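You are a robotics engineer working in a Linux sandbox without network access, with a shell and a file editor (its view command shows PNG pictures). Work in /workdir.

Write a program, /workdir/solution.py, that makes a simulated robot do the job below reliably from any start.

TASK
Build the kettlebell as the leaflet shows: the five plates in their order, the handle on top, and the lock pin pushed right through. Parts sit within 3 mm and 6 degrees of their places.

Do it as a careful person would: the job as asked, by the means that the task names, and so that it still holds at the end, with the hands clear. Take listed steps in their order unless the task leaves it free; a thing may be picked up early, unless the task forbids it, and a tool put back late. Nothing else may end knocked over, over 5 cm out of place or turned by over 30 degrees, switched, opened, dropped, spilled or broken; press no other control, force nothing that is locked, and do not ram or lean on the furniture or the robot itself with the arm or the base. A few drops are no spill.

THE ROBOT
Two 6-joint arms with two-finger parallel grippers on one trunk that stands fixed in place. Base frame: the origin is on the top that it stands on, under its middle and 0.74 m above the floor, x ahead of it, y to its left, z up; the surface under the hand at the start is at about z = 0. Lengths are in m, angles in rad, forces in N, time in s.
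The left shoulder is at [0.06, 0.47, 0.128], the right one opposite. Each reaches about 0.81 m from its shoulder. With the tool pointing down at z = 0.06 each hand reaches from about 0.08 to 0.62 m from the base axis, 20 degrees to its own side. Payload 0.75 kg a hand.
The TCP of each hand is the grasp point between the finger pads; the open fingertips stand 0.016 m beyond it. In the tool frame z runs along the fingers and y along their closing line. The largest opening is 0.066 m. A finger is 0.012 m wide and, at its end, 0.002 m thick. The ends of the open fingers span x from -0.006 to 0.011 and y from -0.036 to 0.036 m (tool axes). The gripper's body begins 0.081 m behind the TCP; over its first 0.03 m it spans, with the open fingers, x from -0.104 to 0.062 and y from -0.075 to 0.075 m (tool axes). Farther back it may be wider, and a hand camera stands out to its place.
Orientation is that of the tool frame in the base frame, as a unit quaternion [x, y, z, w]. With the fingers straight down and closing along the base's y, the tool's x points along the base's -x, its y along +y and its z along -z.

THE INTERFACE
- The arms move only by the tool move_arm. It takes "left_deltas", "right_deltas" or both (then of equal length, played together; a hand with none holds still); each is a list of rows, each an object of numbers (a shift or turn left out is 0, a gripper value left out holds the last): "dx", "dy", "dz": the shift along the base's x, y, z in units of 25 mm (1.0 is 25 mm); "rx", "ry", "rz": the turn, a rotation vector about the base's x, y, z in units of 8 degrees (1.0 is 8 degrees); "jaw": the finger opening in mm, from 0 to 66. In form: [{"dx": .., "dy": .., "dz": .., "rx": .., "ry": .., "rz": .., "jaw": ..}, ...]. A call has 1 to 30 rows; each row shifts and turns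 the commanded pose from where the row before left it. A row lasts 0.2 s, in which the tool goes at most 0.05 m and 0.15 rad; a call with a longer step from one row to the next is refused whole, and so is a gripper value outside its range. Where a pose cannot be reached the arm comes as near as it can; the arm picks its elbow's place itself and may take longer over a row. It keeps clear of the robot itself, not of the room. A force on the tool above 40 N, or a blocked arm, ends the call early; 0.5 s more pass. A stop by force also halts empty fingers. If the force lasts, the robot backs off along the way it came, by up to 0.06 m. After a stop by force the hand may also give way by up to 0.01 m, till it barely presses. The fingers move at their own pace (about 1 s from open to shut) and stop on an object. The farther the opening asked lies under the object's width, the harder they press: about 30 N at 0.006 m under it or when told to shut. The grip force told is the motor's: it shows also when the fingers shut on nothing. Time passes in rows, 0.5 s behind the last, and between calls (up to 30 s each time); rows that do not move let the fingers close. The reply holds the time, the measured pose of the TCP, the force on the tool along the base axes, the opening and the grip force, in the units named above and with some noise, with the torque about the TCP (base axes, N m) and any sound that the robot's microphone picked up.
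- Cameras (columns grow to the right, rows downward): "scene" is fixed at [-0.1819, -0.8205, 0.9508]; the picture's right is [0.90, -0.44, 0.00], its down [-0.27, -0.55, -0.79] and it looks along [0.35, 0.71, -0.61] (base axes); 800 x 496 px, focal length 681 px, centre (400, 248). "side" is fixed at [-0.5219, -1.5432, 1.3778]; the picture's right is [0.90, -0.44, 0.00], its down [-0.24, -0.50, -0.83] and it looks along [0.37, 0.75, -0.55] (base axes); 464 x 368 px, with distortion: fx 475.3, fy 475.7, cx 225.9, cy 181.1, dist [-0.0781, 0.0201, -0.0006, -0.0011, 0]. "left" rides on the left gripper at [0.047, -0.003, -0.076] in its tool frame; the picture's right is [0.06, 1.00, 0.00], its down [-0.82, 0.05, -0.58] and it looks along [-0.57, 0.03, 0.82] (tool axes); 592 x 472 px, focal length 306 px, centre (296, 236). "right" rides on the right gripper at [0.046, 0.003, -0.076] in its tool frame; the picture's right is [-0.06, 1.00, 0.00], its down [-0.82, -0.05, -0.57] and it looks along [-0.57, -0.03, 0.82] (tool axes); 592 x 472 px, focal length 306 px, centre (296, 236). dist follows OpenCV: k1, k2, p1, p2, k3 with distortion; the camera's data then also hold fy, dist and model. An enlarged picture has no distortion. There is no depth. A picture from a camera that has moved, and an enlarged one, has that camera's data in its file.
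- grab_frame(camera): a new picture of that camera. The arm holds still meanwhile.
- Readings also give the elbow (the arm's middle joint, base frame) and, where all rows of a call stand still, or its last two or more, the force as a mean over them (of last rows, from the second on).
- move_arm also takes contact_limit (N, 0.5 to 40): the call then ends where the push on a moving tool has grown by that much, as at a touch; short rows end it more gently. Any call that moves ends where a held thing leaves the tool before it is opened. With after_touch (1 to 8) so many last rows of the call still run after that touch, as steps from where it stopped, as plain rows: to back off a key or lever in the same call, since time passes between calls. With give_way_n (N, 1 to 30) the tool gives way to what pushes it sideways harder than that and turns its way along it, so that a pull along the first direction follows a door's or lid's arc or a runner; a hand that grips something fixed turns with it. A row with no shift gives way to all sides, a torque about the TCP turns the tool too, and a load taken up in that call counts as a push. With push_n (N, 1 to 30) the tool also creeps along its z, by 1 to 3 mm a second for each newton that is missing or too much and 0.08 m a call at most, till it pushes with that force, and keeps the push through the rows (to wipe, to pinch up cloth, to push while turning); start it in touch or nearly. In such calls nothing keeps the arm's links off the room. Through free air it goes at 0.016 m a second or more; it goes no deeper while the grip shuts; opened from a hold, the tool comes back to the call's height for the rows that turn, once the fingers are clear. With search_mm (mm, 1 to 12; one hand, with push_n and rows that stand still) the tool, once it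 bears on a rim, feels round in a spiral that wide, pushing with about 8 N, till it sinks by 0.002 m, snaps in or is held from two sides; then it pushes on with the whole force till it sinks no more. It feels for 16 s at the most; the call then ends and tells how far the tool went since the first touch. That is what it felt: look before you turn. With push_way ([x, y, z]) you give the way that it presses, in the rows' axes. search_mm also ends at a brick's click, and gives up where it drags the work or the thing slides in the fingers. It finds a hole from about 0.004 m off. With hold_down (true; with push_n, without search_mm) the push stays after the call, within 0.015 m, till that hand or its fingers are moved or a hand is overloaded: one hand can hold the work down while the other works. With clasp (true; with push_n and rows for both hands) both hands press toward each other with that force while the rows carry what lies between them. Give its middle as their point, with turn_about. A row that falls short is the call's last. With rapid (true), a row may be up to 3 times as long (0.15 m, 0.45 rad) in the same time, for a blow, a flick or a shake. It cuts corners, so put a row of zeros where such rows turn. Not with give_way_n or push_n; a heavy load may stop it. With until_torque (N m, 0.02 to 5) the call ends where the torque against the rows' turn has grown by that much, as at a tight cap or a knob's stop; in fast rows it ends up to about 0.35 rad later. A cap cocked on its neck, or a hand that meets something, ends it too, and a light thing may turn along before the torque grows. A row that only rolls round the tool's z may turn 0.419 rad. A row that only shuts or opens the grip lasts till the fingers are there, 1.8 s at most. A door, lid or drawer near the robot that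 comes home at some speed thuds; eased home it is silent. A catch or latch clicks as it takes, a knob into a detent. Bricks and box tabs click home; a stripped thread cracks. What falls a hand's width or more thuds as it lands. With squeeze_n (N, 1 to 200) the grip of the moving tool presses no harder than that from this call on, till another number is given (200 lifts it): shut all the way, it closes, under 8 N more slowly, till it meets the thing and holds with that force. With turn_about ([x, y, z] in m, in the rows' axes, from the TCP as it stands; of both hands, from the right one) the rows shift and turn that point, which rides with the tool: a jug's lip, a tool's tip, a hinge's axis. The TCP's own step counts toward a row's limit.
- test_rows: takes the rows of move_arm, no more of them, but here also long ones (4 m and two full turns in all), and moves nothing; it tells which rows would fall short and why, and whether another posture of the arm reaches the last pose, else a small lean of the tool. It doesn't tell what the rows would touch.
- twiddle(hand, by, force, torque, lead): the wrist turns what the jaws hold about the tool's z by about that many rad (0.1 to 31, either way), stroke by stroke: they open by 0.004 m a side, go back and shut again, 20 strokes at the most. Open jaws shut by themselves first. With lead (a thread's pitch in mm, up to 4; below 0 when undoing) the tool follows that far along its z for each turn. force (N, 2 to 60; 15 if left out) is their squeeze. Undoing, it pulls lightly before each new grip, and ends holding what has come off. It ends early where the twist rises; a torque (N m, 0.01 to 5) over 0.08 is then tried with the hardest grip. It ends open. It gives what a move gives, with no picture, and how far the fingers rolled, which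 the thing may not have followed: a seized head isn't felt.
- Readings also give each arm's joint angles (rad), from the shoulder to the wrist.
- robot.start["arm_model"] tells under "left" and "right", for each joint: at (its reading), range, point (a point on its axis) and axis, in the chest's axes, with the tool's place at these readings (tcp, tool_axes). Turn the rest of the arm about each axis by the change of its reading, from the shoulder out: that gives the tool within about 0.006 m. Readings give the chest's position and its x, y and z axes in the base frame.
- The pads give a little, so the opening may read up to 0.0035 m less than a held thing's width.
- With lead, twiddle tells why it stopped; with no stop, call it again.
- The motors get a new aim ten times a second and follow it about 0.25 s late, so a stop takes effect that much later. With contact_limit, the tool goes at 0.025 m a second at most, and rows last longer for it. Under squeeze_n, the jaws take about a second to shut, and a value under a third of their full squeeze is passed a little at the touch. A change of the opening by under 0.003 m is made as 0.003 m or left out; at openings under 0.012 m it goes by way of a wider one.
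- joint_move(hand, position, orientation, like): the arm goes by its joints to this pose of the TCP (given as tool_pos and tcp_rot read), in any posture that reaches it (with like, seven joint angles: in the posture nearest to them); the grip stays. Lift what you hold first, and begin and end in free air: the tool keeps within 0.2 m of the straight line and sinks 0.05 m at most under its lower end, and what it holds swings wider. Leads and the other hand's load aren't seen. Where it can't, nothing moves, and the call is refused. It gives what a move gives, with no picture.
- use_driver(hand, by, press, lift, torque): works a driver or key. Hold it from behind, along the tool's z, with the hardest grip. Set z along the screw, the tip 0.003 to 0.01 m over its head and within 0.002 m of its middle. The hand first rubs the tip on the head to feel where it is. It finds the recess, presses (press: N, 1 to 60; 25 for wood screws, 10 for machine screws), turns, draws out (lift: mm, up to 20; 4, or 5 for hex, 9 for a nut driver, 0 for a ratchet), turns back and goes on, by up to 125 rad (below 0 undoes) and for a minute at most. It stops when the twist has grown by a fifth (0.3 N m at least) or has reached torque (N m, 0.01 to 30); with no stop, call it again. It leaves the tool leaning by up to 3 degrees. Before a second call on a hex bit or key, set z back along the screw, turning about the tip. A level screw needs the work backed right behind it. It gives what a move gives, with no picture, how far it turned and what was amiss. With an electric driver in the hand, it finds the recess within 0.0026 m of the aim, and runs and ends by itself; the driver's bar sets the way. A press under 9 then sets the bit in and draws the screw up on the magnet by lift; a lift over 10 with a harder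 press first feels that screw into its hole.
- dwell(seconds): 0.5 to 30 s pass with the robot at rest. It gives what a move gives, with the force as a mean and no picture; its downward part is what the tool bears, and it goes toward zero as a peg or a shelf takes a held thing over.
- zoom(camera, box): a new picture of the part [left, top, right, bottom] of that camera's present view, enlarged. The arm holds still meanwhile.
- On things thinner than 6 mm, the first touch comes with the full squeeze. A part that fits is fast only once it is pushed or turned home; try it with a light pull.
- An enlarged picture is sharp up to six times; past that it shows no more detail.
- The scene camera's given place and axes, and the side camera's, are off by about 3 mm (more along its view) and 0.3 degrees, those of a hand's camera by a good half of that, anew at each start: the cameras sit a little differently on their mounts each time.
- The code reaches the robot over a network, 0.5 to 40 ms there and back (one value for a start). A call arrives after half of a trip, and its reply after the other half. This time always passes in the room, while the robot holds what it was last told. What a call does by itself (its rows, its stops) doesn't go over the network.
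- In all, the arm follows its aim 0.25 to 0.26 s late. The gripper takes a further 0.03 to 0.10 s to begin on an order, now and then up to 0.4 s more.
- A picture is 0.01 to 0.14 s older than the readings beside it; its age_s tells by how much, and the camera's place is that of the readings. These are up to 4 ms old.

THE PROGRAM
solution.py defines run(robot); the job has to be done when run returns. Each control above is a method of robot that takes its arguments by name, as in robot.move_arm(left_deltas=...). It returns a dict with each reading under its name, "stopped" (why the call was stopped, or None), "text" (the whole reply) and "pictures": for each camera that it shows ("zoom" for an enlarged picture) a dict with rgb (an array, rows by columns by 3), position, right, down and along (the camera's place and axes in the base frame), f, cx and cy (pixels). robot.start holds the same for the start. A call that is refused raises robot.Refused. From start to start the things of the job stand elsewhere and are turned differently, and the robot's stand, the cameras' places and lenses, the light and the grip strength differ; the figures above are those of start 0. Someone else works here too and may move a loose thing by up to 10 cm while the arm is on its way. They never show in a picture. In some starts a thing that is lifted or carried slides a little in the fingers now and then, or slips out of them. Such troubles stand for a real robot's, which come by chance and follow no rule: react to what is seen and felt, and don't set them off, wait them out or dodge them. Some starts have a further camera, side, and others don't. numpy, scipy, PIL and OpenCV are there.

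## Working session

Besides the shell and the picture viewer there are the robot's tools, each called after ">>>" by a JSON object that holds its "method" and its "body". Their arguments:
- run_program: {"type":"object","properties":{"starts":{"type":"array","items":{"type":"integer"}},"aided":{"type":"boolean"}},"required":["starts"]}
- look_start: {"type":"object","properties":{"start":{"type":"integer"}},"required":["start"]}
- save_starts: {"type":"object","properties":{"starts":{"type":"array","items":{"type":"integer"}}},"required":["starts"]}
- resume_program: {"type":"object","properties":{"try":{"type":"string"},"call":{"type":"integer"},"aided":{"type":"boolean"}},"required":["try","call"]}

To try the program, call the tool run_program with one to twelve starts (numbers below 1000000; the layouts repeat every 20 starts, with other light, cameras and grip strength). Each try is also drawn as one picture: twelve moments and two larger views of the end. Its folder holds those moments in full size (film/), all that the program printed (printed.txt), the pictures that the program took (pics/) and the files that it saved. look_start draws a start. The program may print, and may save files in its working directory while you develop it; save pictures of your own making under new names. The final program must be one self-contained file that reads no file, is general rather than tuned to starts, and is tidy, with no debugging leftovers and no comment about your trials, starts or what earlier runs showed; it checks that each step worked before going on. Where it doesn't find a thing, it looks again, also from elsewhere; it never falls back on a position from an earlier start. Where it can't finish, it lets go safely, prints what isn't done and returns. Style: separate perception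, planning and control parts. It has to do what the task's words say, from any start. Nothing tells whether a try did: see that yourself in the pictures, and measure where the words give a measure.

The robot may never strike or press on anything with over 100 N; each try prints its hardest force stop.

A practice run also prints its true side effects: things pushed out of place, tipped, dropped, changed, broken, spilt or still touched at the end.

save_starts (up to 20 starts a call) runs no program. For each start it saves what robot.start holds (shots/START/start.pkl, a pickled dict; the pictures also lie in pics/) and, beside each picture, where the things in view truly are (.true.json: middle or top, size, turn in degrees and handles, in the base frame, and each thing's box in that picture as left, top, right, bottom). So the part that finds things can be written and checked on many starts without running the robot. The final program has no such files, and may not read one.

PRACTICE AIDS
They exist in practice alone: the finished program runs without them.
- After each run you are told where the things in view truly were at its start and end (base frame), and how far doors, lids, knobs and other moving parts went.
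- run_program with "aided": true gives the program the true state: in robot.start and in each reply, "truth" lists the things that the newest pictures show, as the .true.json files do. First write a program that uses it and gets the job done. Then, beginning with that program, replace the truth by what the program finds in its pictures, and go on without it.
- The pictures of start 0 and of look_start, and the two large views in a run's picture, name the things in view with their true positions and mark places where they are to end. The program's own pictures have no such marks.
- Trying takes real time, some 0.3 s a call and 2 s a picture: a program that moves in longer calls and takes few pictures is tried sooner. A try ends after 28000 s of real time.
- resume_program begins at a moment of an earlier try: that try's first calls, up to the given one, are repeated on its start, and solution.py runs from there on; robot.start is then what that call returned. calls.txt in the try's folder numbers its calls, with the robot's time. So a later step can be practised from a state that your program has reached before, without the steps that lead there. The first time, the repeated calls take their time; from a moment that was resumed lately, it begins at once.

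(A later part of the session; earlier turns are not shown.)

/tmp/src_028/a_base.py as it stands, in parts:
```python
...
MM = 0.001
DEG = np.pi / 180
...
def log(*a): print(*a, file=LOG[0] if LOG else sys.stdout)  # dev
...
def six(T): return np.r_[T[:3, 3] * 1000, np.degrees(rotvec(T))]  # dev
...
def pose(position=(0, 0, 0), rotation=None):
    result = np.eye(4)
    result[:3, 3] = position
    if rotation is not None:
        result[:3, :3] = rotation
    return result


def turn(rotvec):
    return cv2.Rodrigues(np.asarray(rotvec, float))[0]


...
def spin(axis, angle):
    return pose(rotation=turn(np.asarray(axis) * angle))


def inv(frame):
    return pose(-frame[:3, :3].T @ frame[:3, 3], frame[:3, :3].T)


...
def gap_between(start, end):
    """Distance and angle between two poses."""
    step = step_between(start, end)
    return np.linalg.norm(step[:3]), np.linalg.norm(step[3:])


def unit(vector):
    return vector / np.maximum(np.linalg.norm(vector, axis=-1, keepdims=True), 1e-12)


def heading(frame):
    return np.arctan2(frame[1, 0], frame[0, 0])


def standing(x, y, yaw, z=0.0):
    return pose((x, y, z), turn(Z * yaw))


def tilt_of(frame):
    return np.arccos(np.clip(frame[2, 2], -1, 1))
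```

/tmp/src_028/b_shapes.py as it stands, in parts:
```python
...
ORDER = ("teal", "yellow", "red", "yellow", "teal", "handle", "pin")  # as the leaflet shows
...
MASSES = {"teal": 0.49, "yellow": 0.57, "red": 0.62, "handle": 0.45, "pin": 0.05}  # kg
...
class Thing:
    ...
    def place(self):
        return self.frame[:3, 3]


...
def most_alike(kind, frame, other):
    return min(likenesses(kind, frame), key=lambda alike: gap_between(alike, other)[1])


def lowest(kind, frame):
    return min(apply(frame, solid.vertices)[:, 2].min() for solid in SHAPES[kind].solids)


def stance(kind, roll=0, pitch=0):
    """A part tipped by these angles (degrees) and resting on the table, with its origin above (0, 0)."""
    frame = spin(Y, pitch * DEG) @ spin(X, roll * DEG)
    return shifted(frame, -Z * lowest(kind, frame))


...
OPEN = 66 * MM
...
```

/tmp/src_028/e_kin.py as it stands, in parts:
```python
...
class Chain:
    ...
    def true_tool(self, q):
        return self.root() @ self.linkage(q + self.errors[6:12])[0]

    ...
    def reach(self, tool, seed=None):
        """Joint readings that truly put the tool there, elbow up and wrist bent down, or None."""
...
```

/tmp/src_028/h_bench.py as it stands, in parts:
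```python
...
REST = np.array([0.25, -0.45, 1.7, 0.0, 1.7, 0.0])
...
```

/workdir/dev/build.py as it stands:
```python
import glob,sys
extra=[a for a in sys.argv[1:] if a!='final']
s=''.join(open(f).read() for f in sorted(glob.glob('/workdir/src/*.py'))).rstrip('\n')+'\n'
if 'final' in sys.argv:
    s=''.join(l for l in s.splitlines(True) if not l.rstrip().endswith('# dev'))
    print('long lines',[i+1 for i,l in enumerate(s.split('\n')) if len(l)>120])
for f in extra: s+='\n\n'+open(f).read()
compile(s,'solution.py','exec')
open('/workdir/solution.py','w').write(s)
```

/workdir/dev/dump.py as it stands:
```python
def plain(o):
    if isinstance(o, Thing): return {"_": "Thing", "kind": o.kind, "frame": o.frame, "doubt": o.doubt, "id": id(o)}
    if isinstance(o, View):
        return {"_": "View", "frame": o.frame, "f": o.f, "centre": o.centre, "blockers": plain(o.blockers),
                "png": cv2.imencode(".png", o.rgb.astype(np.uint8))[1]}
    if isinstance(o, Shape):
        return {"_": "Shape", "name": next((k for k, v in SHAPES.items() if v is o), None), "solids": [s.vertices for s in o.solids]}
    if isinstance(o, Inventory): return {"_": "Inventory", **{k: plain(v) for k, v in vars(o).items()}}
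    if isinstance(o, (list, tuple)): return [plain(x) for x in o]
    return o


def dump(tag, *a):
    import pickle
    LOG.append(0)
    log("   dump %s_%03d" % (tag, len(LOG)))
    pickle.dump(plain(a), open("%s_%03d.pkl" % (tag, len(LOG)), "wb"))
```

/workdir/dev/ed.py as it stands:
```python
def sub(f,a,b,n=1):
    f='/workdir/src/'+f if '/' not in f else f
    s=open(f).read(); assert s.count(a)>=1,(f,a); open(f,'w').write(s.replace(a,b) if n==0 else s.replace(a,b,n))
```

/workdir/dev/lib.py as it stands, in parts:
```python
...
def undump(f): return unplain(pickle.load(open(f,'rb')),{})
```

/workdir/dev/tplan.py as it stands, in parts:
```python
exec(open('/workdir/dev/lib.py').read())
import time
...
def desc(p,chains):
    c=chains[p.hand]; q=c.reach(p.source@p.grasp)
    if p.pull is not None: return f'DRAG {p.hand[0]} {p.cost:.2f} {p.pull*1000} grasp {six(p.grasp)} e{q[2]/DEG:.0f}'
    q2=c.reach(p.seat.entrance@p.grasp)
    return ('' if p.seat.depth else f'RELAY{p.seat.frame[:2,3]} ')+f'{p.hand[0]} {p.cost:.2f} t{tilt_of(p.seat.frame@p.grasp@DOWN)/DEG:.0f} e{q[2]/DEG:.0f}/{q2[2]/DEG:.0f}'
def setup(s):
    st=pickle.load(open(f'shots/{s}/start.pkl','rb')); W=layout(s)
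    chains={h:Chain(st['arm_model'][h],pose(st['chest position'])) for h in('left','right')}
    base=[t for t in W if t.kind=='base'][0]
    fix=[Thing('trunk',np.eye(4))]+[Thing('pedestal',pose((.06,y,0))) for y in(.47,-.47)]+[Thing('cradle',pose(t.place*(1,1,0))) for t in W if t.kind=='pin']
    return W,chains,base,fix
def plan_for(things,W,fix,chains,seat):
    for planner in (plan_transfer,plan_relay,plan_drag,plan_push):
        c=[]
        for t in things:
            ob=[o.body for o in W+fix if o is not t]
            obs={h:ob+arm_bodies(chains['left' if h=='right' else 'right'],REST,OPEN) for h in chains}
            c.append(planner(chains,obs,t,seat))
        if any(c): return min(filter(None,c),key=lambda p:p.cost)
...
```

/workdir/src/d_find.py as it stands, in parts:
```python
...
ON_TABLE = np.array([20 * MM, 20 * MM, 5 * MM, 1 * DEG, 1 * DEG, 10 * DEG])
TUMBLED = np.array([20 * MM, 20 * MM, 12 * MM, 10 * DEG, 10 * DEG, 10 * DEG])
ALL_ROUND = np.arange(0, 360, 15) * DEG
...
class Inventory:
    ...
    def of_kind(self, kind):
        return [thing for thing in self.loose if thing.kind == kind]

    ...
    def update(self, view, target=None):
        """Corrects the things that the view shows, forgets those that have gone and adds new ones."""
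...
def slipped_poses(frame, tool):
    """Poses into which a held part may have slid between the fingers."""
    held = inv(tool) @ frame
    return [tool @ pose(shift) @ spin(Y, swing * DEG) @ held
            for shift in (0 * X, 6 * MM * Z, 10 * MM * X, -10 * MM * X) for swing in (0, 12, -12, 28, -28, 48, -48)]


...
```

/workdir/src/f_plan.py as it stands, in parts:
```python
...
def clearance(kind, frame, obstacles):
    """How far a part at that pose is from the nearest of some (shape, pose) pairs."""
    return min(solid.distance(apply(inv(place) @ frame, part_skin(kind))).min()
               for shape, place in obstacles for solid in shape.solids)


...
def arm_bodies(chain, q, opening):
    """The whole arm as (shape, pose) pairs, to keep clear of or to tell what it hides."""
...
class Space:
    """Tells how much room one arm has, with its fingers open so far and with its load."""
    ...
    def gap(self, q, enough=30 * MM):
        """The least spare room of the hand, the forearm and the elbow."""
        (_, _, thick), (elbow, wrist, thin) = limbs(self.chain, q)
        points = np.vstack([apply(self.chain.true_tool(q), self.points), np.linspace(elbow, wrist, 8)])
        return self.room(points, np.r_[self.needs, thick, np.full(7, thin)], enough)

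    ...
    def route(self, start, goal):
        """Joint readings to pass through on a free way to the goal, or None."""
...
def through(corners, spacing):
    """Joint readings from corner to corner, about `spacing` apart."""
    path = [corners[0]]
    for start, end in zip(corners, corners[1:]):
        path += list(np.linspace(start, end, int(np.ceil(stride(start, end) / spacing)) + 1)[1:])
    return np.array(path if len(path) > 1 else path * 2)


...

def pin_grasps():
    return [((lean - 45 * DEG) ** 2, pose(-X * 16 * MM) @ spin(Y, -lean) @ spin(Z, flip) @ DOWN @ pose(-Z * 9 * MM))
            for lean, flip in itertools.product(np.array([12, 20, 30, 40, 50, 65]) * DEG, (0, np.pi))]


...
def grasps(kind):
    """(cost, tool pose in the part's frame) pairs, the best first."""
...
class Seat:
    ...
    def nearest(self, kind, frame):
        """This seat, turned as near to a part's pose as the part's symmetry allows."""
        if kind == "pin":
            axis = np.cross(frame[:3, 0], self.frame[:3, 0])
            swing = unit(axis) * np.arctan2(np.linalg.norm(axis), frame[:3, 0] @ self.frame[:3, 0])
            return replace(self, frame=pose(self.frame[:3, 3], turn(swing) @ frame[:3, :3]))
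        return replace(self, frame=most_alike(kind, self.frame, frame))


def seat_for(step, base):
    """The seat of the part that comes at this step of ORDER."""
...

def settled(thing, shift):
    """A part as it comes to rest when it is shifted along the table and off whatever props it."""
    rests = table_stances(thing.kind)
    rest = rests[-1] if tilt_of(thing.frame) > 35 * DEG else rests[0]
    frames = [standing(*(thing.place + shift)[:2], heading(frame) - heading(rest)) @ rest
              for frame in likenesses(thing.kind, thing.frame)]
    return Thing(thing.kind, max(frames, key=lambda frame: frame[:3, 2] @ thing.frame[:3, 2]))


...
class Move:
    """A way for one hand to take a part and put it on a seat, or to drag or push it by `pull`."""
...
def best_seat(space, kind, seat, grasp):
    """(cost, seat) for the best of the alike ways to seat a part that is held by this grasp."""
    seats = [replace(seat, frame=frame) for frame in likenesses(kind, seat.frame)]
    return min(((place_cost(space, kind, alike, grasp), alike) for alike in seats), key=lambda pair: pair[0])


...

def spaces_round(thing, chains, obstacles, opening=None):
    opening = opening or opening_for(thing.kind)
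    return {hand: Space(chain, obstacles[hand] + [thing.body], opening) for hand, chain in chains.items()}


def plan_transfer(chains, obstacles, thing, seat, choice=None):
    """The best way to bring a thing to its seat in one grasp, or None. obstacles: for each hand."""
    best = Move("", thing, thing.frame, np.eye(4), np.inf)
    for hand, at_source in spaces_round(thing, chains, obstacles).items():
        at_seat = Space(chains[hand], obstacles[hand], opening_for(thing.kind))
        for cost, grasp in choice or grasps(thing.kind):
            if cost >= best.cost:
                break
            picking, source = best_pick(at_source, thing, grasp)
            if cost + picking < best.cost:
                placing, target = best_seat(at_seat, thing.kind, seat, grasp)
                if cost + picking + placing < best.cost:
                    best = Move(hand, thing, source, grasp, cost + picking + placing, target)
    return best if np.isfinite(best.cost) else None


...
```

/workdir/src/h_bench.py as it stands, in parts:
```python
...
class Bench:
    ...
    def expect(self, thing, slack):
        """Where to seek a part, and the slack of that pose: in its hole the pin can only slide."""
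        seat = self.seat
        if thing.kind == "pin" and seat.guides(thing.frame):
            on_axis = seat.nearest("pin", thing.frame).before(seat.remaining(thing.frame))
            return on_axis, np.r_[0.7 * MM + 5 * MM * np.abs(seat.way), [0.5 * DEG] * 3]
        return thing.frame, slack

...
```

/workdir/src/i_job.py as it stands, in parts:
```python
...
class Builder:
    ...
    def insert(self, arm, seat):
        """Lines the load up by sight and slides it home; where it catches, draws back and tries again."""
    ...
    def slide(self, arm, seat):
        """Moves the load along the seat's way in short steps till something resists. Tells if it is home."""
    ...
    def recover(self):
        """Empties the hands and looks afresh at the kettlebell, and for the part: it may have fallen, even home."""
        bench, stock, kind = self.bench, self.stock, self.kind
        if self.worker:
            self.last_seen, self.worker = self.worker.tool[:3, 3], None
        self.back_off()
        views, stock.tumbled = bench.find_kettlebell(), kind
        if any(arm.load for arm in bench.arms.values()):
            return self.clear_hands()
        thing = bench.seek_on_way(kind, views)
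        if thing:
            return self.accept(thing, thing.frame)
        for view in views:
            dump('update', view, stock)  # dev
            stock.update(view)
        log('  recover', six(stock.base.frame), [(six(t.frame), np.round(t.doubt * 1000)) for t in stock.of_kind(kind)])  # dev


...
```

View /tmp/a.png

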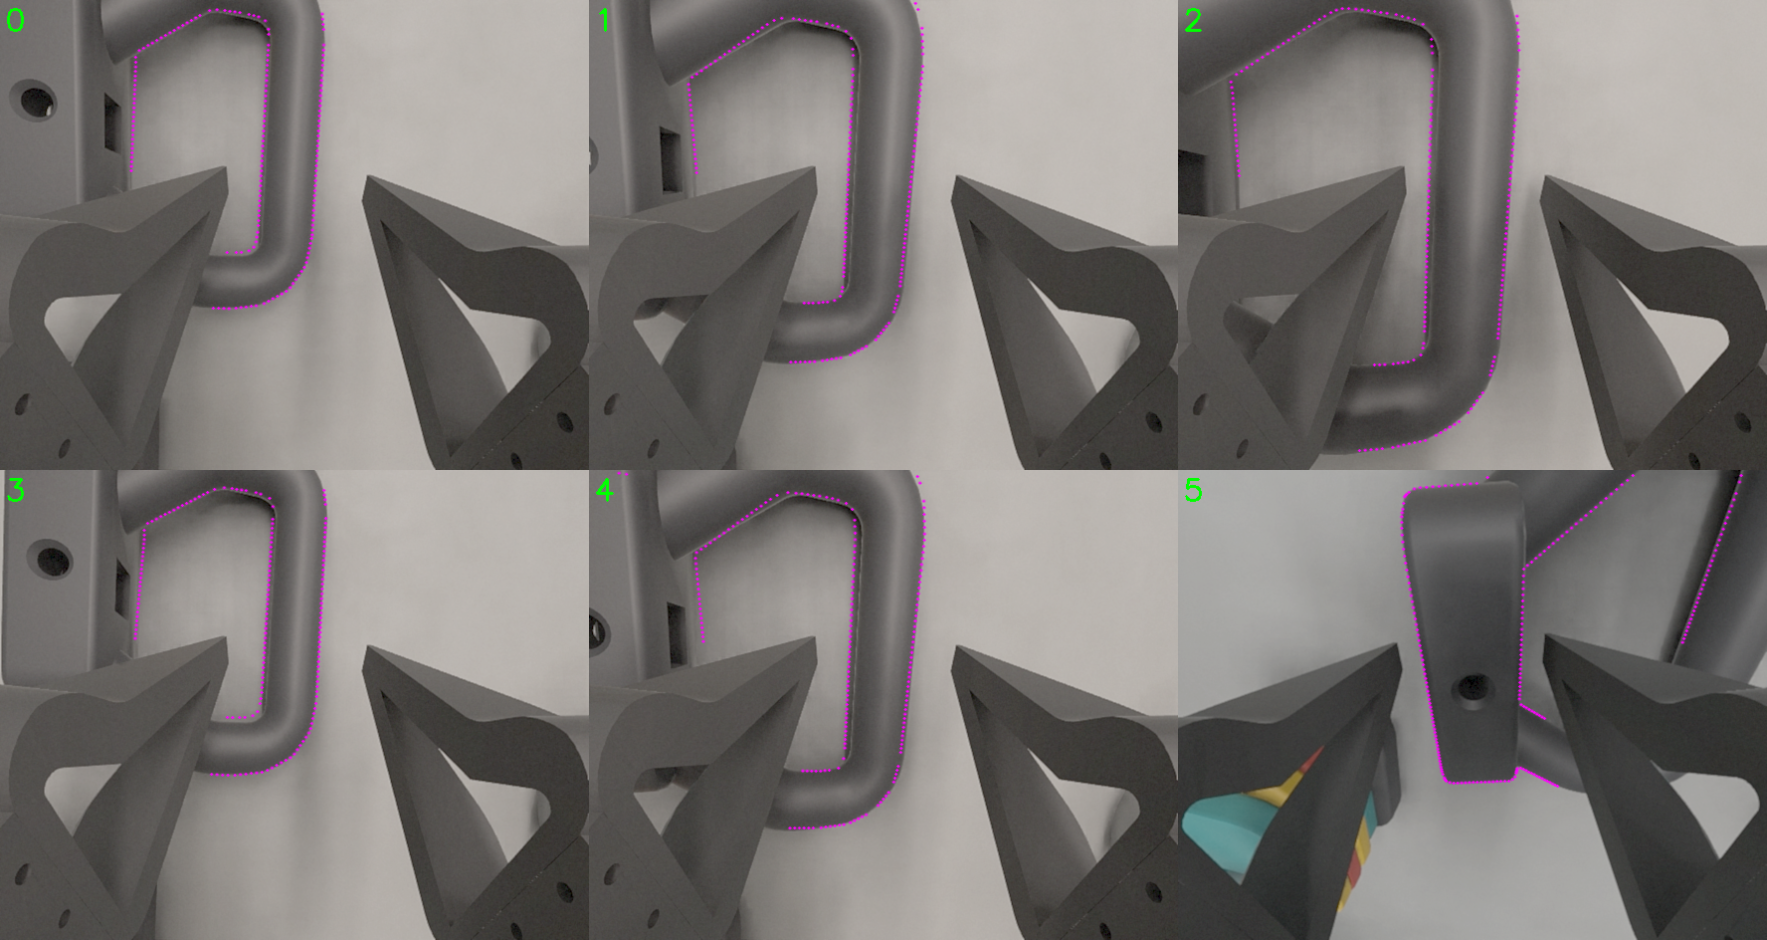

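```bash
cd /workdir; export OMP_NUM_THREADS=1; n=$(grep -n "STEP 5" runs/029_start24/out.txt | cut -d: -f1); tail -n +$n runs/029_start24/out.txt | grep "dump sight" | head -3; cat > /tmp/r.py <<'EOF'
import sys
fs=sys.argv[1:]; sys.argv=sys.argv[:1]
exec(open('/workdir/dev/tplan.py').read().split("if __name__")[0])
W,chains,base,fix=setup(4)
a,b=[undump(f) for f in fs]
c=chains['right']; ta,tb=a[5],b[5]
qa,qb=c.reach(ta),c.reach(tb); print(qa/DEG,qb/DEG)
load=Thing('handle',inv(ta)@a[0].frame)
obs=[t.body for t in a[3]+fix]+arm_bodies(chains['left'],REST,OPEN)
print([(t.kind,t.place) for t in a[3]])
sp=Space(c,obs,.0245,load); way=sp.route(qa,qb)
for q in through([qa,*way],.04):
    T=c.true_tool(q)@load.frame; print(T[:3,3]*1000,'tilt %.0f'%(tilt_of(T)/DEG),'gap %.0f'%(sp.gap(q,.1)*1000),'low %.0f'%(lowest('handle',T)*1000))
EOF
python3 /tmp/r.py $(tail -n +$n runs/029_start24/out.txt | grep "dump sight" | head -2 | awk '{print "runs/029_start24/"$2".pkl"}')
```

```text
   dump sight_063
   dump sight_064
   dump sight_065
[  58.34   27.34   80.45  -49.86   72.03 -111.43] [ 62.08  35.69  47.78   7.15  49.14 141.7 ]
[('base', array([0.35, 0.13, 0.  ])), ('teal', array([0.35, 0.13, 0.02])), ('yellow', array([0.35, 0.13, 0.04])), ('red', array([0.35, 0.13, 0.05])), ('yellow', array([0.35, 0.13, 0.06])), ('teal', array([0.35, 0.13, 0.07])), ('leaflet', array([0.59, 0.2 , 0.  ])), ('pin', array([ 0.32, -0.2 ,  0.02]))]
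[ 442.39 -124.54   36.37] tilt 1 gap 35 low 35
[ 445.23 -122.53   64.25] tilt 1 gap 63 low 63
[ 446.14 -121.9    91.97] tilt 1 gap 84 low 91
[ 445.16 -122.59  119.4 ] tilt 1 gap 100 low 118
[ 442.39 -124.54  146.37] tilt 1 gap 100 low 145
[444.53 -91.77 144.15] tilt 11 gap 100 low 139
[448.09 -60.68 146.72] tilt 23 gap 100 low 136
[452.95 -32.46 153.4 ] tilt 34 gap 100 low 136
[458.92  -8.05 163.22] tilt 44 gap 100 low 138
[465.67  11.87 175.03] tilt 54 gap 100 low 143
[472.79  26.98 187.55] tilt 63 gap 100 low 150
[479.76  37.29 199.55] tilt 70 gap 100 low 156
[485.98  43.19 209.88] tilt 76 gap 100 low 163
[490.8   45.37 217.62] tilt 80 gap 100 low 161
[493.55  44.77 222.12] tilt 81 gap 100 low 159
[493.61  42.52 223.11] tilt 81 gap 98 low 157
[490.44  39.82 220.67] tilt 78 gap 90 low 158
[483.63  37.87 215.27] tilt 72 gap 83 low 161
[472.96  37.74 207.71] tilt 65 gap 71 low 162
[458.43  40.33 199.07] tilt 57 gap 68 low 157
[440.27  46.26 190.63] tilt 47 gap 68 low 155
[418.95  55.83 183.71] tilt 37 gap 56 low 156
[395.2   69.06 179.63] tilt 25 gap 48 low 160
[369.94  85.6  179.52] tilt 13 gap 54 low 170
[344.23 104.86 184.27] tilt 1 gap 68 low 184
[351.38 117.02 159.15] tilt 1 gap 43 low 159
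[358.   128.01 133.35] tilt 1 gap 17 low 133
```

```bash
cd /workdir; export OMP_NUM_THREADS=1; rm -rf /tmp/src_029; cp -r src /tmp/src_029; cat > /tmp/e3.py <<'EOF'
import sys; sys.path.insert(0,'/workdir/dev')
from ed import sub
sub('f_plan.py','''def spaces_round(''','''def swing(chain, start, end, grasp):
    """By how much a part gets tipped while the joints take it from one pose to another."""
    postures = np.linspace(*(chain.reach(frame @ grasp) for frame in (start, end)), 7)
    ups = np.array([(chain.true_tool(q) @ inv(grasp))[2, :3] for q in postures])
    return np.arccos(np.clip((ups @ ups[[0, -1]].T).max(axis=1), -1, 1)).max()


def spaces_round(''')
sub('f_plan.py','''            if cost + picking < best.cost:
                placing, target = best_seat(at_seat, thing.kind, seat, grasp)
                if cost + picking + placing < best.cost:
                    best = Move(hand, thing, source, grasp, cost + picking + placing, target)
''','''            if cost + picking >= best.cost:
                continue
            placing, target = best_seat(at_seat, thing.kind, seat, grasp)
            cost += picking + placing
            if cost < best.cost:
                cost += 2 * MASSES[thing.kind] * swing(chains[hand], source, target.entrance, grasp) ** 2
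                best = min(best, Move(hand, thing, source, grasp, cost, target), key=lambda move: move.cost)
''')
sub('f_plan.py','''np.array([12, 20, 30, 40, 50, 65]) * DEG, (0, np.pi))]''','''np.array([-50, -30, 12, 20, 30, 40, 50, 65]) * DEG, (0, np.pi))]''')
sub('f_plan.py','''def pin_grasps():
''','''def pin_grasps():
    """(cost, tool pose) pairs: by the knob, from behind it or, for a pin that stands on it, from the front."""
''')
sub('f_plan.py','''            swing = unit(axis) * np.arctan2(np.linalg.norm(axis), frame[:3, 0] @ self.frame[:3, 0])
            return replace(self, frame=pose(self.frame[:3, 3], turn(swing) @ frame[:3, :3]))''','''            angle = np.arctan2(np.linalg.norm(axis), frame[:3, 0] @ self.frame[:3, 0])
            return replace(self, frame=pose(self.frame[:3, 3], turn(unit(axis) * angle) @ frame[:3, :3]))''')
sub('c_track.py','x','x')
sub('d_find.py','''spin(Y, swing * DEG) @ held
            for shift in (0 * X, 6 * MM * Z, 10 * MM * X, -10 * MM * X) for swing in''','''spin(Y, angle * DEG) @ held
            for shift in (0 * X, 6 * MM * Z, 10 * MM * X, -10 * MM * X) for angle in''')
sub('d_find.py','''TUMBLED = ''','''FLAT = np.array([10 * MM, 10 * MM, 0.2 * MM, 0.05 * DEG, 0.05 * DEG, 10 * DEG])
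TUMBLED = ''')
sub('h_bench.py','''        """Where to seek a part, and the slack of that pose: in its hole the pin can only slide."""
        seat = self.seat
''','''        """Where to seek a part, and the slack of that pose: the pin in its hole and a fallen handle can only slide."""
        seat = self.seat
        if thing.kind == "handle" and tilt_of(thing.frame) > 90 * DEG:
            flat = most_alike("handle", settled(thing).frame, thing.frame)
            if np.all(np.array(gap_between(flat, thing.frame)) < (4 * MM, 5 * DEG)):
                return flat, FLAT
''')
sub('f_plan.py','def settled(thing, shift):','def settled(thing, shift=0.0):')
sub('i_job.py','''            stock.update(view)
        log('  recover\'''','''            stock.update(view)
        for thing in stock.of_kind(kind):
            thing.doubt = np.inf
        log('  recover\'''')
EOF
python3 /tmp/e3.py; sed -i "s|    q2=c.reach(p.seat.entrance@p.grasp)|    q2=c.reach(p.seat.entrance@p.grasp)\n    ups=np.array([(c.true_tool(x)@inv(p.grasp))[2,:3] for x in np.linspace(q,q2,9)]); sw=np.degrees(np.arccos(np.clip((ups@ups[[0,-1]].T).max(axis=1),-1,1)).max())|; s|e{q\[2\]/DEG:.0f}/{q2\[2\]/DEG:.0f}'|S{sw:.0f}'|" dev/tplan.py; sed "s|exec(open('/workdir/dev/lib.py').read())|exec(open('/workdir/dev/lib.py').read().replace('/workdir/src/','/tmp/src_029/'))|" dev/tplan.py > /tmp/tplan_old.py; (timeout 570 python3 dev/tplan.py $(seq 0 19) > /tmp/new.txt 2>&1 &  timeout 570 python3 /tmp/tplan_old.py $(seq 0 19) > /tmp/old.txt 2>&1; wait); for f in old new; do echo $f; sed -E 's/ [lr] [0-9.]+ t[0-9]+//g; s/grasp \[[^]]*\]//; s/\[[^]]*\]//g; s/ +/ /g' /tmp/$f.txt; done
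```

```text
old
0 | te S0 | ye S0 | re S0 | ye RELAY S0 13s | ye S0 | te S0 | ha S1 | pi S15 22s
1 | te S2 | ye S9 | re S1 | ye S21 | te S11 | ha S3 | pi S6 7s
2 | te S1 | ye S6 | re S0 | ye S17 | te S2 | ha S0 | pi S6 5s
3 | te S3 | ye S9 | re S14 | ye S1 | te S22 | ha S48 | pi S10 5s
4 | te S2 | ye S0 | re S0 | ye DRAG l 1.16 e53 17s | ye S3 | te S0 | ha S79 | pi S15 22s
5 | te S0 | ye S0 | re S0 | ye S17 | te S0 | ha S9 | pi S10 5s
6 | te S2 | ye S0 | re S0 | ye S12 | te S9 | ha S1 | pi S10 6s
7 | te S0 | ye S0 | re S0 | ye S22 | te S1 | ha S1 | pi S6 5s
8 | te S4 | ye S0 | re S0 | ye S20 | te S19 | ha S9 | pi S9 6s
9 | te S3 | ye S0 | re S0 | ye S0 | te S0 | ha S2 | pi S15 6s
10 | te S0 | ye S0 | re S0 | ye S3 | te S9 | ha S1 | pi S10 4s
11 | te S3 | ye S0 | re S0 | ye RELAY S0 13s | ye S0 | te S0 | ha S78 | pi S15 19s
12 | te S2 | ye S0 | re S0 | ye S0 | te S0 | ha S0 | pi S15 5s
13 | te S2 | ye S0 | re S1 | ye S1 | te S13 | ha S8 | pi S9 6s
14 | te S1 | ye S0 | re S0 | ye RELAY S23 13s | ye S0 | te RELAY S0 9s | te S0 | ha S7 | pi S15 28s
15 | te S6 | ye S11 | re DRAG r 1.60 e54 22s | re S13 | ye S27 | te S16 | ha S0 | pi S6 29s
16 | te S6 | ye S0 | re S0 | ye S0 | te S0 | ha S24 | pi S10 5s
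17 | te S0 | ye S0 | re S0 | ye S14 | te S13 | ha S0 | pi S10 5s
18 | te S6 | ye S0 | re S0 | ye S3 | te S15 | ha S0 | pi S10 5s
19 | te S0 | ye S1 | re S12 | ye S2 | te S0 | ha S1 | pi S10 5s
new
0 | te S0 | ye S0 | re S0 | ye RELAY S0 13s | ye S0 | te S0 | ha S1 | pi S15 22s
1 | te S2 | ye S7 | re S1 | ye S2 | te S1 | ha S3 | pi S6 8s
2 | te S1 | ye S6 | re S0 | ye S15 | te S2 | ha S0 | pi S6 6s
3 | te S3 | ye S7 | re S2 | ye S1 | te S22 | ha S12 | pi S10 6s
4 | te S2 | ye S0 | re S0 | ye DRAG l 1.16 e53 17s | ye S3 | te S0 | ha S17 | pi S15 22s
5 | te S0 | ye S0 | re S0 | ye S17 | te S0 | ha S9 | pi S10 6s
6 | te S2 | ye S0 | re S0 | ye S1 | te S9 | ha S1 | pi S10 6s
7 | te S0 | ye S0 | re S0 | ye S1 | te S1 | ha S1 | pi S6 5s
8 | te S4 | ye S0 | re S0 | ye S0 | te S0 | ha S9 | pi S9 6s
9 | te S3 | ye S0 | re S0 | ye S0 | te S0 | ha S2 | pi S15 5s
10 | te S0 | ye S0 | re S0 | ye S3 | te S9 | ha S1 | pi S10 5s
11 | te S3 | ye S0 | re S0 | ye RELAY S0 14s | ye S0 | te S0 | ha S46 | pi S15 20s
12 | te S2 | ye S0 | re S0 | ye S0 | te S0 | ha S0 | pi S15 5s
13 | te S2 | ye S0 | re S1 | ye S1 | te S1 | ha S8 | pi S9 5s
14 | te S1 | ye S0 | re S0 | ye RELAY S1 12s | ye S0 | te RELAY S0 10s | te S0 | ha S7 | pi S15 26s
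15 | te S6 | ye S5 | re DRAG r 1.60 e54 17s | re S13 | ye S2 | te S16 | ha S0 | pi S6 22s
16 | te S1 | ye S0 | re S0 | ye S0 | te S0 | ha S14 | pi S10 6s
17 | te S0 | ye S0 | re S0 | ye S1 | te S0 | ha S0 | pi S10 6s
18 | te S6 | ye S0 | re S0 | ye S3 | te S15 | ha S0 | pi S10 6s
19 | te S0 | ye S1 | re S4 | ye S2 | te S0 | ha S1 | pi S10 6s
```

```bash
cd /workdir; export OMP_NUM_THREADS=1; cat > /tmp/a11.py <<'EOF'
import sys
sys.argv=sys.argv[:1]
exec(open('/workdir/dev/tplan.py').read().split("if __name__")[0])
for S in (11,4):
  W,chains,base,fix=setup(S)
  t=[x for x in W if x.kind=='handle'][0]
  W=[x for x in W if x.kind in('base','leaflet','pin')]+[Thing(k,seat_for(i,base.frame).frame) for i,k in enumerate(ORDER[:5])]
  obs={h:[o.body for o in W+fix]+arm_bodies(chains['left' if h=='right' else 'right'],REST,OPEN) for h in chains}
  R=[]
  for c,g in grasps('handle'):
    p=plan_transfer(chains,obs,t,seat_for(5,base.frame),[(c,g)])
    if p: R.append((p.cost,desc(p,chains),six(g)[3:].round()))
  for r in sorted(R,key=lambda r:r[0])[:6]: print(S,r[1:])
EOF
python3 /tmp/a11.py
```

```text
11 ('r 3.09 t62 S46', array([ 12., 119.,  21.]))
11 ('r 4.17 t62 S78', array([ -12., -119.,   21.]))
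4 ('r 1.57 t48 S17', array([-10., 133., -24.]))
4 ('r 2.02 t60 S32', array([  0., 120.,   0.]))
4 ('r 2.08 t62 S33', array([-12., 119., -21.]))
4 ('r 2.65 t62 S36', array([ 12., 119.,  21.]))
4 ('r 3.22 t48 S79', array([  10., -133.,  -24.]))
4 ('r 3.87 t60 S88', array([  -0., -120.,   -0.]))
```

```bash
cd /workdir; export OMP_NUM_THREADS=1; cat > dev/tpin.py <<'EOF'
import sys
S=int(sys.argv[1]); N=int(sys.argv[2]); sys.argv=sys.argv[:1]
exec(open('/workdir/dev/tplan.py').read().split("if __name__")[0])
W,chains,base,fix=setup(S)
built=[Thing(k,seat_for(i,base.frame).frame) for i,k in enumerate(ORDER[:6])]
W=[t for t in W if t.kind in('base','leaflet')]+built
rng=np.random.default_rng(S); seat=seat_for(6,base.frame)
n=0
while n<N:
    up=n%2==0
    T=standing(rng.uniform(.12,.5),rng.uniform(-.36,.2),rng.uniform(0,6.28))@stance('pin',pitch=-90 if up else 7)
    if clearance('pin',T,[o.body for o in W+fix])<0: continue
    n+=1; t=Thing('pin',T); line=f'{t.place[:2]} {"UP" if up else "%.0f"%np.degrees(heading(T))}'
    for move in range(4):
        t1=time.time(); p=plan_for([t],W,fix,chains,seat)
        if p is None: line+=' | NONE %.0fs'%(time.time()-t1); break
        line+=' | '+('PUSH ' if p.pushes else '')+desc(p,chains).split(' grasp')[0]+' %.0fs'%(time.time()-t1)
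        if p.pull is None and p.seat.depth>0: break
        t.frame=p.seat.frame if p.pull is None else settled(t,p.pull).frame
    print(line,flush=True)
EOF
timeout 300 python3 dev/tpin.py 8 12 > /tmp/l6.txt 2>&1 & timeout 300 python3 dev/tpin.py 9 12 > /tmp/l9.txt 2>&1; wait; cat /tmp/l6.txt /tmp/l9.txt | sed 's/  */ /g'; python3 dev/build.py dev/dump.py
```

```text
[0.24 0.19] UP | RELAY[0.38 0.15] l 3.91 t57 S63 8s | l 0.41 t33 S8 1s
[0.42 0.13] 141 | PUSH DRAG l 1.31 [-35.36 -35.36 0. ] 17s | l 0.94 t12 S11 0s
[ 0.29 -0.15] UP | RELAY[ 0.26 -0.06] r 3.67 t57 S50 19s | l 0.39 t42 S8 1s
[ 0.3 -0.22] 93 | r 0.56 t25 S7 1s
[ 0.19 -0.25] UP | RELAY[ 0.2 -0.09] r 3.69 t57 S50 15s | l 0.39 t42 S7 1s
[0.35 0. ] -32 | RELAY[ 0.41 -0.06] r 2.74 t37 S0 6s | l 0.43 t33 S8 0s
[ 0.18 -0.15] UP | RELAY[ 0.2 -0.09] r 3.71 t57 S61 20s | l 0.39 t42 S7 1s
[ 0.13 -0.26] 142 | r 0.56 t25 S8 1s
[ 0.27 -0.01] UP | RELAY[ 0.23 -0.06] r 3.71 t57 S58 10s | l 0.39 t42 S8 1s
[ 0.35 -0.24] 48 | r 0.56 t25 S8 0s
[ 0.25 -0.31] UP | RELAY[ 0.26 -0.06] r 3.69 t57 S60 19s | l 0.39 t42 S8 1s
[0.14 0.18] -101 | l 0.47 t33 S14 1s
[ 0.45 -0.2 ] UP | RELAY[0.23 0. ] r 3.70 t57 S48 17s | l 0.41 t33 S9 2s
[0.42 0.04] -31 | PUSH DRAG r 1.49 [60.62 35. 0. ] 29s | l 0.73 t12 S4 0s
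[0.45 0.15] UP | PUSH DRAG l 1.28 [ 43.3 -25. 0. ] 30s | l 0.58 t20 S3 0s
[ 0.29 -0.09] 23 | r 0.43 t41 S14 1s
[0.12 0.11] UP | RELAY[0.14 0.12] l 3.75 t57 S53 11s | l 0.44 t33 S8 1s
[ 0.42 -0.18] -106 | r 0.44 t41 S17 1s
[0.23 0.05] UP | RELAY[ 0.23 -0.03] r 3.70 t57 S56 16s | l 0.37 t42 S8 1s
[0.42 0.19] -5 | RELAY[0.17 0. ] l 2.65 t37 S2 8s | l 0.50 t20 S3 1s
[0.46 0.15] UP | RELAY[0.41 0.03] l 4.50 t57 S59 10s | r 0.41 t48 S13 0s
[ 0.26 -0.02] 172 | l 0.79 t12 S7 0s
[ 0.42 -0.25] UP | RELAY[ 0.29 -0.03] r 3.69 t57 S49 18s | l 0.40 t33 S10 2s
[0.17 0.18] 48 | l 0.36 t42 S8 1s
```

>>> {"method": "run_program", "body": {"starts": [204,207,210,211,212,213,215,216,218,200,214,203]}}

```text
start 204: the program ran to its end; ended at 784 s after 383 calls; force stops 0; side effects: none; picture: runs/030_start204/film.png
truly, at the start (base frame, m): teal weight plate middle [0.203, 0.376, 0.007], turned 179.0 degrees; yellow weight plate middle [0.457, 0.007, 0.007], turned -29.0 degrees; red weight plate middle [0.463, 0.363, 0.007], turned -111.0 degrees; yellow weight plate middle [0.325, 0.346, 0.007], turned -101.0 degrees; teal weight plate middle [0.211, -0.062, 0.007], turned -112.0 degrees; kettlebell handle middle [0.438, -0.121, 0.06], turned 178.0 degrees; lock pin middle [0.332, -0.2, 0.021], turned -90.0 degrees; kettlebell base middle [0.346, 0.13, 0.058], turned -90.0 degrees; leaflet middle [0.668, 0.193, 0.133], turned -89.0 degrees
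truly, at the end (base frame, m): teal weight plate middle [0.347, 0.13, 0.029], turned 90.0 degrees; yellow weight plate middle [0.346, 0.13, 0.068], turned -90.0 degrees; red weight plate middle [0.346, 0.13, 0.055], turned 90.0 degrees; yellow weight plate middle [0.347, 0.13, 0.042], turned -90.0 degrees; teal weight plate middle [0.347, 0.13, 0.081], turned -90.0 degrees; kettlebell handle middle [0.346, 0.131, 0.147], turned -92.0 degrees; lock pin middle [0.335, 0.13, 0.101], turned -91.0 degrees; kettlebell base middle [0.346, 0.13, 0.058], turned -90.0 degrees
The kettlebell is built.

start 207: the program ran to its end; ended at 905 s after 479 calls; force stops 0; side effects: none; picture: runs/030_start207/film.png
truly, at the start (base frame, m): teal weight plate middle [0.057, 0.202, 0.007], turned 96.0 degrees; yellow weight plate middle [0.21, -0.118, 0.007], turned 104.0 degrees; red weight plate middle [0.283, 0.36, 0.007], turned 159.0 degrees; yellow weight plate middle [0.257, 0.21, 0.007], turned -14.0 degrees; teal weight plate middle [0.021, -0.165, 0.007], turned 87.0 degrees; kettlebell handle middle [0.38, -0.166, 0.06], turned -101.0 degrees; lock pin middle [0.182, -0.25, 0.021], turned -90.0 degrees; kettlebell base middle [0.196, 0.08, 0.058], turned -90.0 degrees; leaflet middle [0.51, 0.22, 0.133], turned -80.0 degrees
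truly, at the end (base frame, m): teal weight plate middle [0.196, 0.08, 0.029], turned 90.0 degrees; yellow weight plate middle [0.197, 0.08, 0.068], turned 90.0 degrees; red weight plate middle [0.196, 0.08, 0.055], turned 90.0 degrees; yellow weight plate middle [0.196, 0.08, 0.042], turned -90.0 degrees; teal weight plate middle [0.197, 0.08, 0.081], turned 90.0 degrees; kettlebell handle middle [0.197, 0.081, 0.147], turned -90.0 degrees; lock pin middle [0.185, 0.081, 0.101], turned -90.0 degrees; leaflet middle [0.51, 0.22, 0.133], turned -80.0 degrees
Setback: the red part isn't where it was.
The kettlebell is built.

start 210: the program ran to its end; ended at 854 s after 391 calls; force stops 0; side effects: none; picture: runs/030_start210/film.png
truly, at the start (base frame, m): teal weight plate middle [0.095, 0.102, 0.007], turned -115.0 degrees; yellow weight plate middle [0.337, -0.094, 0.007], turned -157.0 degrees; red weight plate middle [0.427, 0.219, 0.007], turned -86.0 degrees; yellow weight plate middle [0.335, 0.181, 0.007], turned -98.0 degrees; teal weight plate middle [0.158, -0.215, 0.007], turned -23.0 degrees; kettlebell handle middle [0.493, -0.242, 0.06], turned 24.0 degrees; lock pin middle [0.282, -0.3, 0.021], turned -90.0 degrees; kettlebell base middle [0.296, 0.03, 0.058], turned -90.0 degrees; leaflet middle [0.618, 0.162, 0.133], turned -89.0 degrees
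truly, at the end (base frame, m): teal weight plate middle [0.296, 0.03, 0.029], turned -90.0 degrees; yellow weight plate middle [0.296, 0.03, 0.068], turned 90.0 degrees; red weight plate middle [0.296, 0.029, 0.055], turned 90.0 degrees; yellow weight plate middle [0.296, 0.03, 0.042], turned -90.0 degrees; teal weight plate middle [0.296, 0.03, 0.081], turned 90.0 degrees; kettlebell handle middle [0.297, 0.03, 0.147], turned 90.0 degrees; lock pin middle [0.285, 0.03, 0.101], turned -90.0 degrees
Setback: the teal part isn't where it was.
The kettlebell is built.

start 211: the program ran to its end; ended at 1636 s after 585 calls; force stops 0; side effects: none; picture: runs/030_start211/film.png
truly, at the start (base frame, m): teal weight plate middle [0.133, 0.2, 0.007], turned -82.0 degrees; yellow weight plate middle [0.337, -0.064, 0.007], turned -104.0 degrees; red weight plate middle [0.481, 0.24, 0.007], turned 85.0 degrees; yellow weight plate middle [0.362, 0.28, 0.007], turned -113.0 degrees; teal weight plate middle [0.137, -0.01, 0.007], turned 150.0 degrees; kettlebell handle middle [0.537, -0.129, 0.06], turned 135.0 degrees; lock pin middle [0.332, -0.2, 0.021], turned -90.0 degrees; kettlebell base middle [0.346, 0.13, 0.058], turned -90.0 degrees; leaflet middle [0.662, 0.293, 0.133], turned -89.0 degrees
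truly, at the end (base frame, m): teal weight plate middle [0.346, 0.13, 0.029], turned -90.0 degrees; yellow weight plate middle [0.346, 0.13, 0.068], turned -90.0 degrees; red weight plate middle [0.346, 0.13, 0.055], turned -90.0 degrees; yellow weight plate middle [0.346, 0.13, 0.042], turned -90.0 degrees; teal weight plate middle [0.346, 0.13, 0.081], turned -90.0 degrees; kettlebell handle middle [0.537, -0.129, 0.06], turned 135.0 degrees; lock pin middle [0.332, -0.2, 0.021], turned -90.0 degrees; kettlebell base middle [0.346, 0.13, 0.058], turned -90.0 degrees
Setback: the teal part slipped out of the left hand.
Setback: the handle part isn't where it was.
Setback: the handle part isn't where it was.
Setback: the handle part isn't where it was.
Setback: the handle part isn't where it was.
Setback: the handle part isn't where it was.
Setback: the handle part isn't where it was.
Setback: the handle part isn't where it was.
Setback: the handle part isn't where it was.
Setback: the handle part isn't where it was.
Setback: the handle part isn't where it was.
Setback: the handle part isn't where it was.
Setback: the handle part isn't where it was.
Not done: the handle part isn't where it was. Parts still missing: handle, pin.

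start 212: the program ran to its end; ended at 849 s after 433 calls; force stops 0; side effects: none; picture: runs/030_start212/film.png
truly, at the start (base frame, m): teal weight plate middle [0.259, 0.311, 0.007], turned 72.0 degrees; yellow weight plate middle [0.363, -0.017, 0.007], turned -102.0 degrees; red weight plate middle [0.488, 0.354, 0.007], turned 31.0 degrees; yellow weight plate middle [0.361, 0.418, 0.007], turned -96.0 degrees; teal weight plate middle [0.167, 0.054, 0.007], turned -13.0 degrees; kettlebell handle middle [0.533, 0.022, 0.06], turned 105.0 degrees; lock pin middle [0.332, -0.2, 0.021], turned -90.0 degrees; kettlebell base middle [0.346, 0.13, 0.058], turned -90.0 degrees
truly, at the end (base frame, m): teal weight plate middle [0.346, 0.13, 0.029], turned -90.0 degrees; yellow weight plate middle [0.346, 0.13, 0.068], turned 90.0 degrees; red weight plate middle [0.346, 0.131, 0.055], turned -90.0 degrees; yellow weight plate middle [0.346, 0.131, 0.042], turned -90.0 degrees; teal weight plate middle [0.346, 0.13, 0.081], turned -90.0 degrees; kettlebell handle middle [0.346, 0.13, 0.147], turned 87.0 degrees; lock pin middle [0.335, 0.131, 0.101], turned -91.0 degrees; kettlebell base middle [0.346, 0.13, 0.058], turned -90.0 degrees
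The kettlebell is built.

start 213: the program ran to its end; ended at 769 s after 379 calls; force stops 0; side effects: none; picture: runs/030_start213/film.png
truly, at the start (base frame, m): teal weight plate middle [0.052, 0.126, 0.007], turned -49.0 degrees; yellow weight plate middle [0.135, -0.045, 0.007], turned -156.0 degrees; red weight plate middle [0.399, 0.064, 0.007], turned -132.0 degrees; yellow weight plate middle [0.277, 0.254, 0.007], turned -128.0 degrees; teal weight plate middle [0.071, -0.184, 0.007], turned 86.0 degrees; kettlebell handle middle [0.37, -0.094, 0.06], turned 0.0 degrees; lock pin middle [0.232, -0.25, 0.021], turned -90.0 degrees; kettlebell base middle [0.246, 0.08, 0.058], turned -90.0 degrees; leaflet middle [0.595, 0.111, 0.133], turned -92.0 degrees
truly, at the end (base frame, m): teal weight plate middle [0.246, 0.08, 0.029], turned -90.0 degrees; yellow weight plate middle [0.246, 0.08, 0.068], turned -90.0 degrees; red weight plate middle [0.246, 0.079, 0.055], turned -90.0 degrees; yellow weight plate middle [0.246, 0.08, 0.042], turned -90.0 degrees; teal weight plate middle [0.247, 0.08, 0.081], turned 90.0 degrees; kettlebell handle middle [0.247, 0.08, 0.147], turned 90.0 degrees; lock pin middle [0.235, 0.08, 0.101], turned -90.0 degrees
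The kettlebell is built.

start 215: the program ran to its end; ended at 859 s after 426 calls; force stops 0; side effects: none; picture: runs/030_start215/film.png
truly, at the start (base frame, m): teal weight plate middle [0.198, 0.129, 0.007], turned -106.0 degrees; yellow weight plate middle [0.347, -0.211, 0.007], turned -64.0 degrees; red weight plate middle [0.486, 0.043, 0.007], turned -145.0 degrees; yellow weight plate middle [0.333, 0.144, 0.007], turned -111.0 degrees; teal weight plate middle [0.22, -0.256, 0.007], turned -68.0 degrees; kettlebell handle middle [0.481, -0.182, 0.06], turned -105.0 degrees; lock pin middle [0.332, -0.35, 0.021], turned -90.0 degrees; kettlebell base middle [0.346, -0.02, 0.058], turned -90.0 degrees; leaflet middle [0.696, 0.104, 0.133], turned -91.0 degrees
truly, at the end (base frame, m): teal weight plate middle [0.346, -0.02, 0.081], turned 90.0 degrees; yellow weight plate middle [0.346, -0.02, 0.042], turned 89.0 degrees; red weight plate middle [0.346, -0.021, 0.055], turned 90.0 degrees; yellow weight plate middle [0.347, -0.02, 0.068], turned -90.0 degrees; teal weight plate middle [0.346, -0.02, 0.029], turned 90.0 degrees; kettlebell handle middle [0.346, -0.019, 0.147], turned -91.0 degrees; lock pin middle [0.335, -0.02, 0.101], turned -92.0 degrees
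The kettlebell is built.

start 216: the program ran to its end; ended at 764 s after 388 calls; force stops 0; side effects: none; picture: runs/030_start216/film.png
truly, at the start (base frame, m): teal weight plate middle [0.141, 0.122, 0.007], turned 43.0 degrees; yellow weight plate middle [0.282, -0.053, 0.007], turned -93.0 degrees; red weight plate middle [0.476, 0.145, 0.007], turned -101.0 degrees; yellow weight plate middle [0.311, 0.332, 0.007], turned 113.0 degrees; teal weight plate middle [0.156, -0.034, 0.007], turned 125.0 degrees; kettlebell handle middle [0.434, -0.064, 0.06], turned 158.0 degrees; lock pin middle [0.282, -0.25, 0.021], turned -90.0 degrees; kettlebell base middle [0.296, 0.08, 0.058], turned -90.0 degrees; leaflet middle [0.634, 0.14, 0.133], turned -90.0 degrees
truly, at the end (base frame, m): teal weight plate middle [0.296, 0.079, 0.029], turned -90.0 degrees; yellow weight plate middle [0.296, 0.08, 0.068], turned -90.0 degrees; red weight plate middle [0.297, 0.079, 0.055], turned -90.0 degrees; yellow weight plate middle [0.297, 0.08, 0.042], turned 90.0 degrees; teal weight plate middle [0.296, 0.08, 0.081], turned 90.0 degrees; kettlebell handle middle [0.296, 0.079, 0.147], turned 90.0 degrees; lock pin middle [0.285, 0.08, 0.101], turned -90.0 degrees; kettlebell base middle [0.296, 0.08, 0.058], turned -90.0 degrees
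The kettlebell is built.

start 218: the program ran to its end; ended at 844 s after 406 calls; force stops 0; side effects: none; picture: runs/030_start218/film.png
truly, at the start (base frame, m): teal weight plate middle [0.013, 0.196, 0.007], turned 23.0 degrees; yellow weight plate middle [0.298, -0.105, 0.007], turned -96.0 degrees; red weight plate middle [0.438, 0.314, 0.007], turned -139.0 degrees; yellow weight plate middle [0.272, 0.247, 0.007], turned 136.0 degrees; teal weight plate middle [0.173, -0.134, 0.007], turned 49.0 degrees; kettlebell handle middle [0.441, -0.048, 0.06], turned 81.0 degrees; lock pin middle [0.282, -0.25, 0.021], turned -90.0 degrees; kettlebell base middle [0.296, 0.08, 0.058], turned -90.0 degrees; leaflet middle [0.631, 0.108, 0.133], turned -89.0 degrees
truly, at the end (base frame, m): teal weight plate middle [0.297, 0.079, 0.029], turned -90.0 degrees; yellow weight plate middle [0.296, 0.08, 0.068], turned -90.0 degrees; red weight plate middle [0.296, 0.08, 0.055], turned 90.0 degrees; yellow weight plate middle [0.297, 0.079, 0.042], turned 90.0 degrees; teal weight plate middle [0.296, 0.08, 0.081], turned -90.0 degrees; kettlebell handle middle [0.297, 0.08, 0.147], turned 90.0 degrees; lock pin middle [0.285, 0.08, 0.101], turned -89.0 degrees; kettlebell base middle [0.296, 0.08, 0.058], turned -90.0 degrees
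Setback: the red part isn't where it was.
The kettlebell is built.

start 200: the program ran to its end; ended at 907 s after 425 calls; force stops 0; side effects: none; picture: runs/030_start200/film.png
truly, at the start (base frame, m): teal weight plate middle [0.207, 0.142, 0.007], turned -44.0 degrees; yellow weight plate middle [0.327, -0.07, 0.007], turned -118.0 degrees; red weight plate middle [0.49, 0.383, 0.007], turned -165.0 degrees; yellow weight plate middle [0.229, 0.35, 0.007], turned 178.0 degrees; teal weight plate middle [0.165, 0.0, 0.007], turned 24.0 degrees; kettlebell handle middle [0.477, -0.054, 0.06], turned -100.0 degrees; lock pin middle [0.332, -0.2, 0.021], turned -90.0 degrees; kettlebell base middle [0.346, 0.13, 0.058], turned -90.0 degrees; leaflet middle [0.694, 0.149, 0.133], turned -89.0 degrees
truly, at the end (base frame, m): teal weight plate middle [0.347, 0.129, 0.081], turned -90.0 degrees; yellow weight plate middle [0.347, 0.13, 0.068], turned -90.0 degrees; red weight plate middle [0.346, 0.129, 0.055], turned 90.0 degrees; yellow weight plate middle [0.346, 0.13, 0.042], turned 90.0 degrees; teal weight plate middle [0.346, 0.129, 0.029], turned 90.0 degrees; kettlebell handle middle [0.346, 0.131, 0.147], turned -91.0 degrees; lock pin middle [0.335, 0.13, 0.101], turned -91.0 degrees; kettlebell base middle [0.346, 0.13, 0.058], turned -90.0 degrees
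Setback: the yellow part isn't where it was.
The kettlebell is built.

start 214: the program ran to its end; ended at 1032 s after 523 calls; force stops 0; side effects: none; picture: runs/030_start214/film.png
truly, at the start (base frame, m): teal weight plate middle [0.215, 0.184, 0.007], turned 123.0 degrees; yellow weight plate middle [0.48, -0.115, 0.007], turned 165.0 degrees; red weight plate middle [0.467, 0.164, 0.007], turned 122.0 degrees; yellow weight plate middle [0.266, 0.406, 0.007], turned -20.0 degrees; teal weight plate middle [0.307, -0.098, 0.007], turned 1.0 degrees; kettlebell handle middle [0.424, 0.007, 0.06], turned -173.0 degrees; lock pin middle [0.332, -0.2, 0.021], turned -90.0 degrees; kettlebell base middle [0.346, 0.13, 0.058], turned -90.0 degrees; leaflet middle [0.689, 0.201, 0.133], turned -91.0 degrees
truly, at the end (base frame, m): teal weight plate middle [0.346, 0.13, 0.029], turned 90.0 degrees; yellow weight plate middle [0.346, 0.13, 0.068], turned 90.0 degrees; red weight plate middle [0.346, 0.13, 0.055], turned 90.0 degrees; yellow weight plate middle [0.346, 0.13, 0.042], turned -90.0 degrees; teal weight plate middle [0.346, 0.13, 0.081], turned 90.0 degrees; kettlebell handle middle [0.346, 0.131, 0.147], turned -93.0 degrees; lock pin middle [0.335, 0.131, 0.101], turned -91.0 degrees; kettlebell base middle [0.346, 0.13, 0.058], turned -90.0 degrees
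Setback: the teal part slipped out of the right hand.
The kettlebell is built.

start 203: the program ran to its end; ended at 875 s after 435 calls; force stops 0; side effects: none; picture: runs/030_start203/film.png
truly, at the start (base frame, m): teal weight plate middle [0.183, 0.021, 0.007], turned 170.0 degrees; yellow weight plate middle [0.34, -0.155, 0.007], turned -84.0 degrees; red weight plate middle [0.492, 0.275, 0.007], turned -152.0 degrees; yellow weight plate middle [0.343, 0.248, 0.007], turned -89.0 degrees; teal weight plate middle [0.226, -0.14, 0.007], turned -83.0 degrees; kettlebell handle middle [0.523, -0.21, 0.06], turned 150.0 degrees; lock pin middle [0.332, -0.3, 0.021], turned -90.0 degrees; kettlebell base middle [0.346, 0.03, 0.058], turned -90.0 degrees; leaflet middle [0.68, 0.107, 0.133], turned -90.0 degrees
truly, at the end (base frame, m): teal weight plate middle [0.346, 0.03, 0.029], turned 90.0 degrees; yellow weight plate middle [0.346, 0.03, 0.068], turned -90.0 degrees; red weight plate middle [0.346, 0.03, 0.055], turned 89.0 degrees; yellow weight plate middle [0.346, 0.03, 0.042], turned 89.0 degrees; teal weight plate middle [0.347, 0.03, 0.081], turned -90.0 degrees; kettlebell handle middle [0.346, 0.031, 0.147], turned -92.0 degrees; lock pin middle [0.335, 0.031, 0.101], turned -93.0 degrees
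Setback: the yellow part slipped out of the right hand.
The kettlebell is built.
```

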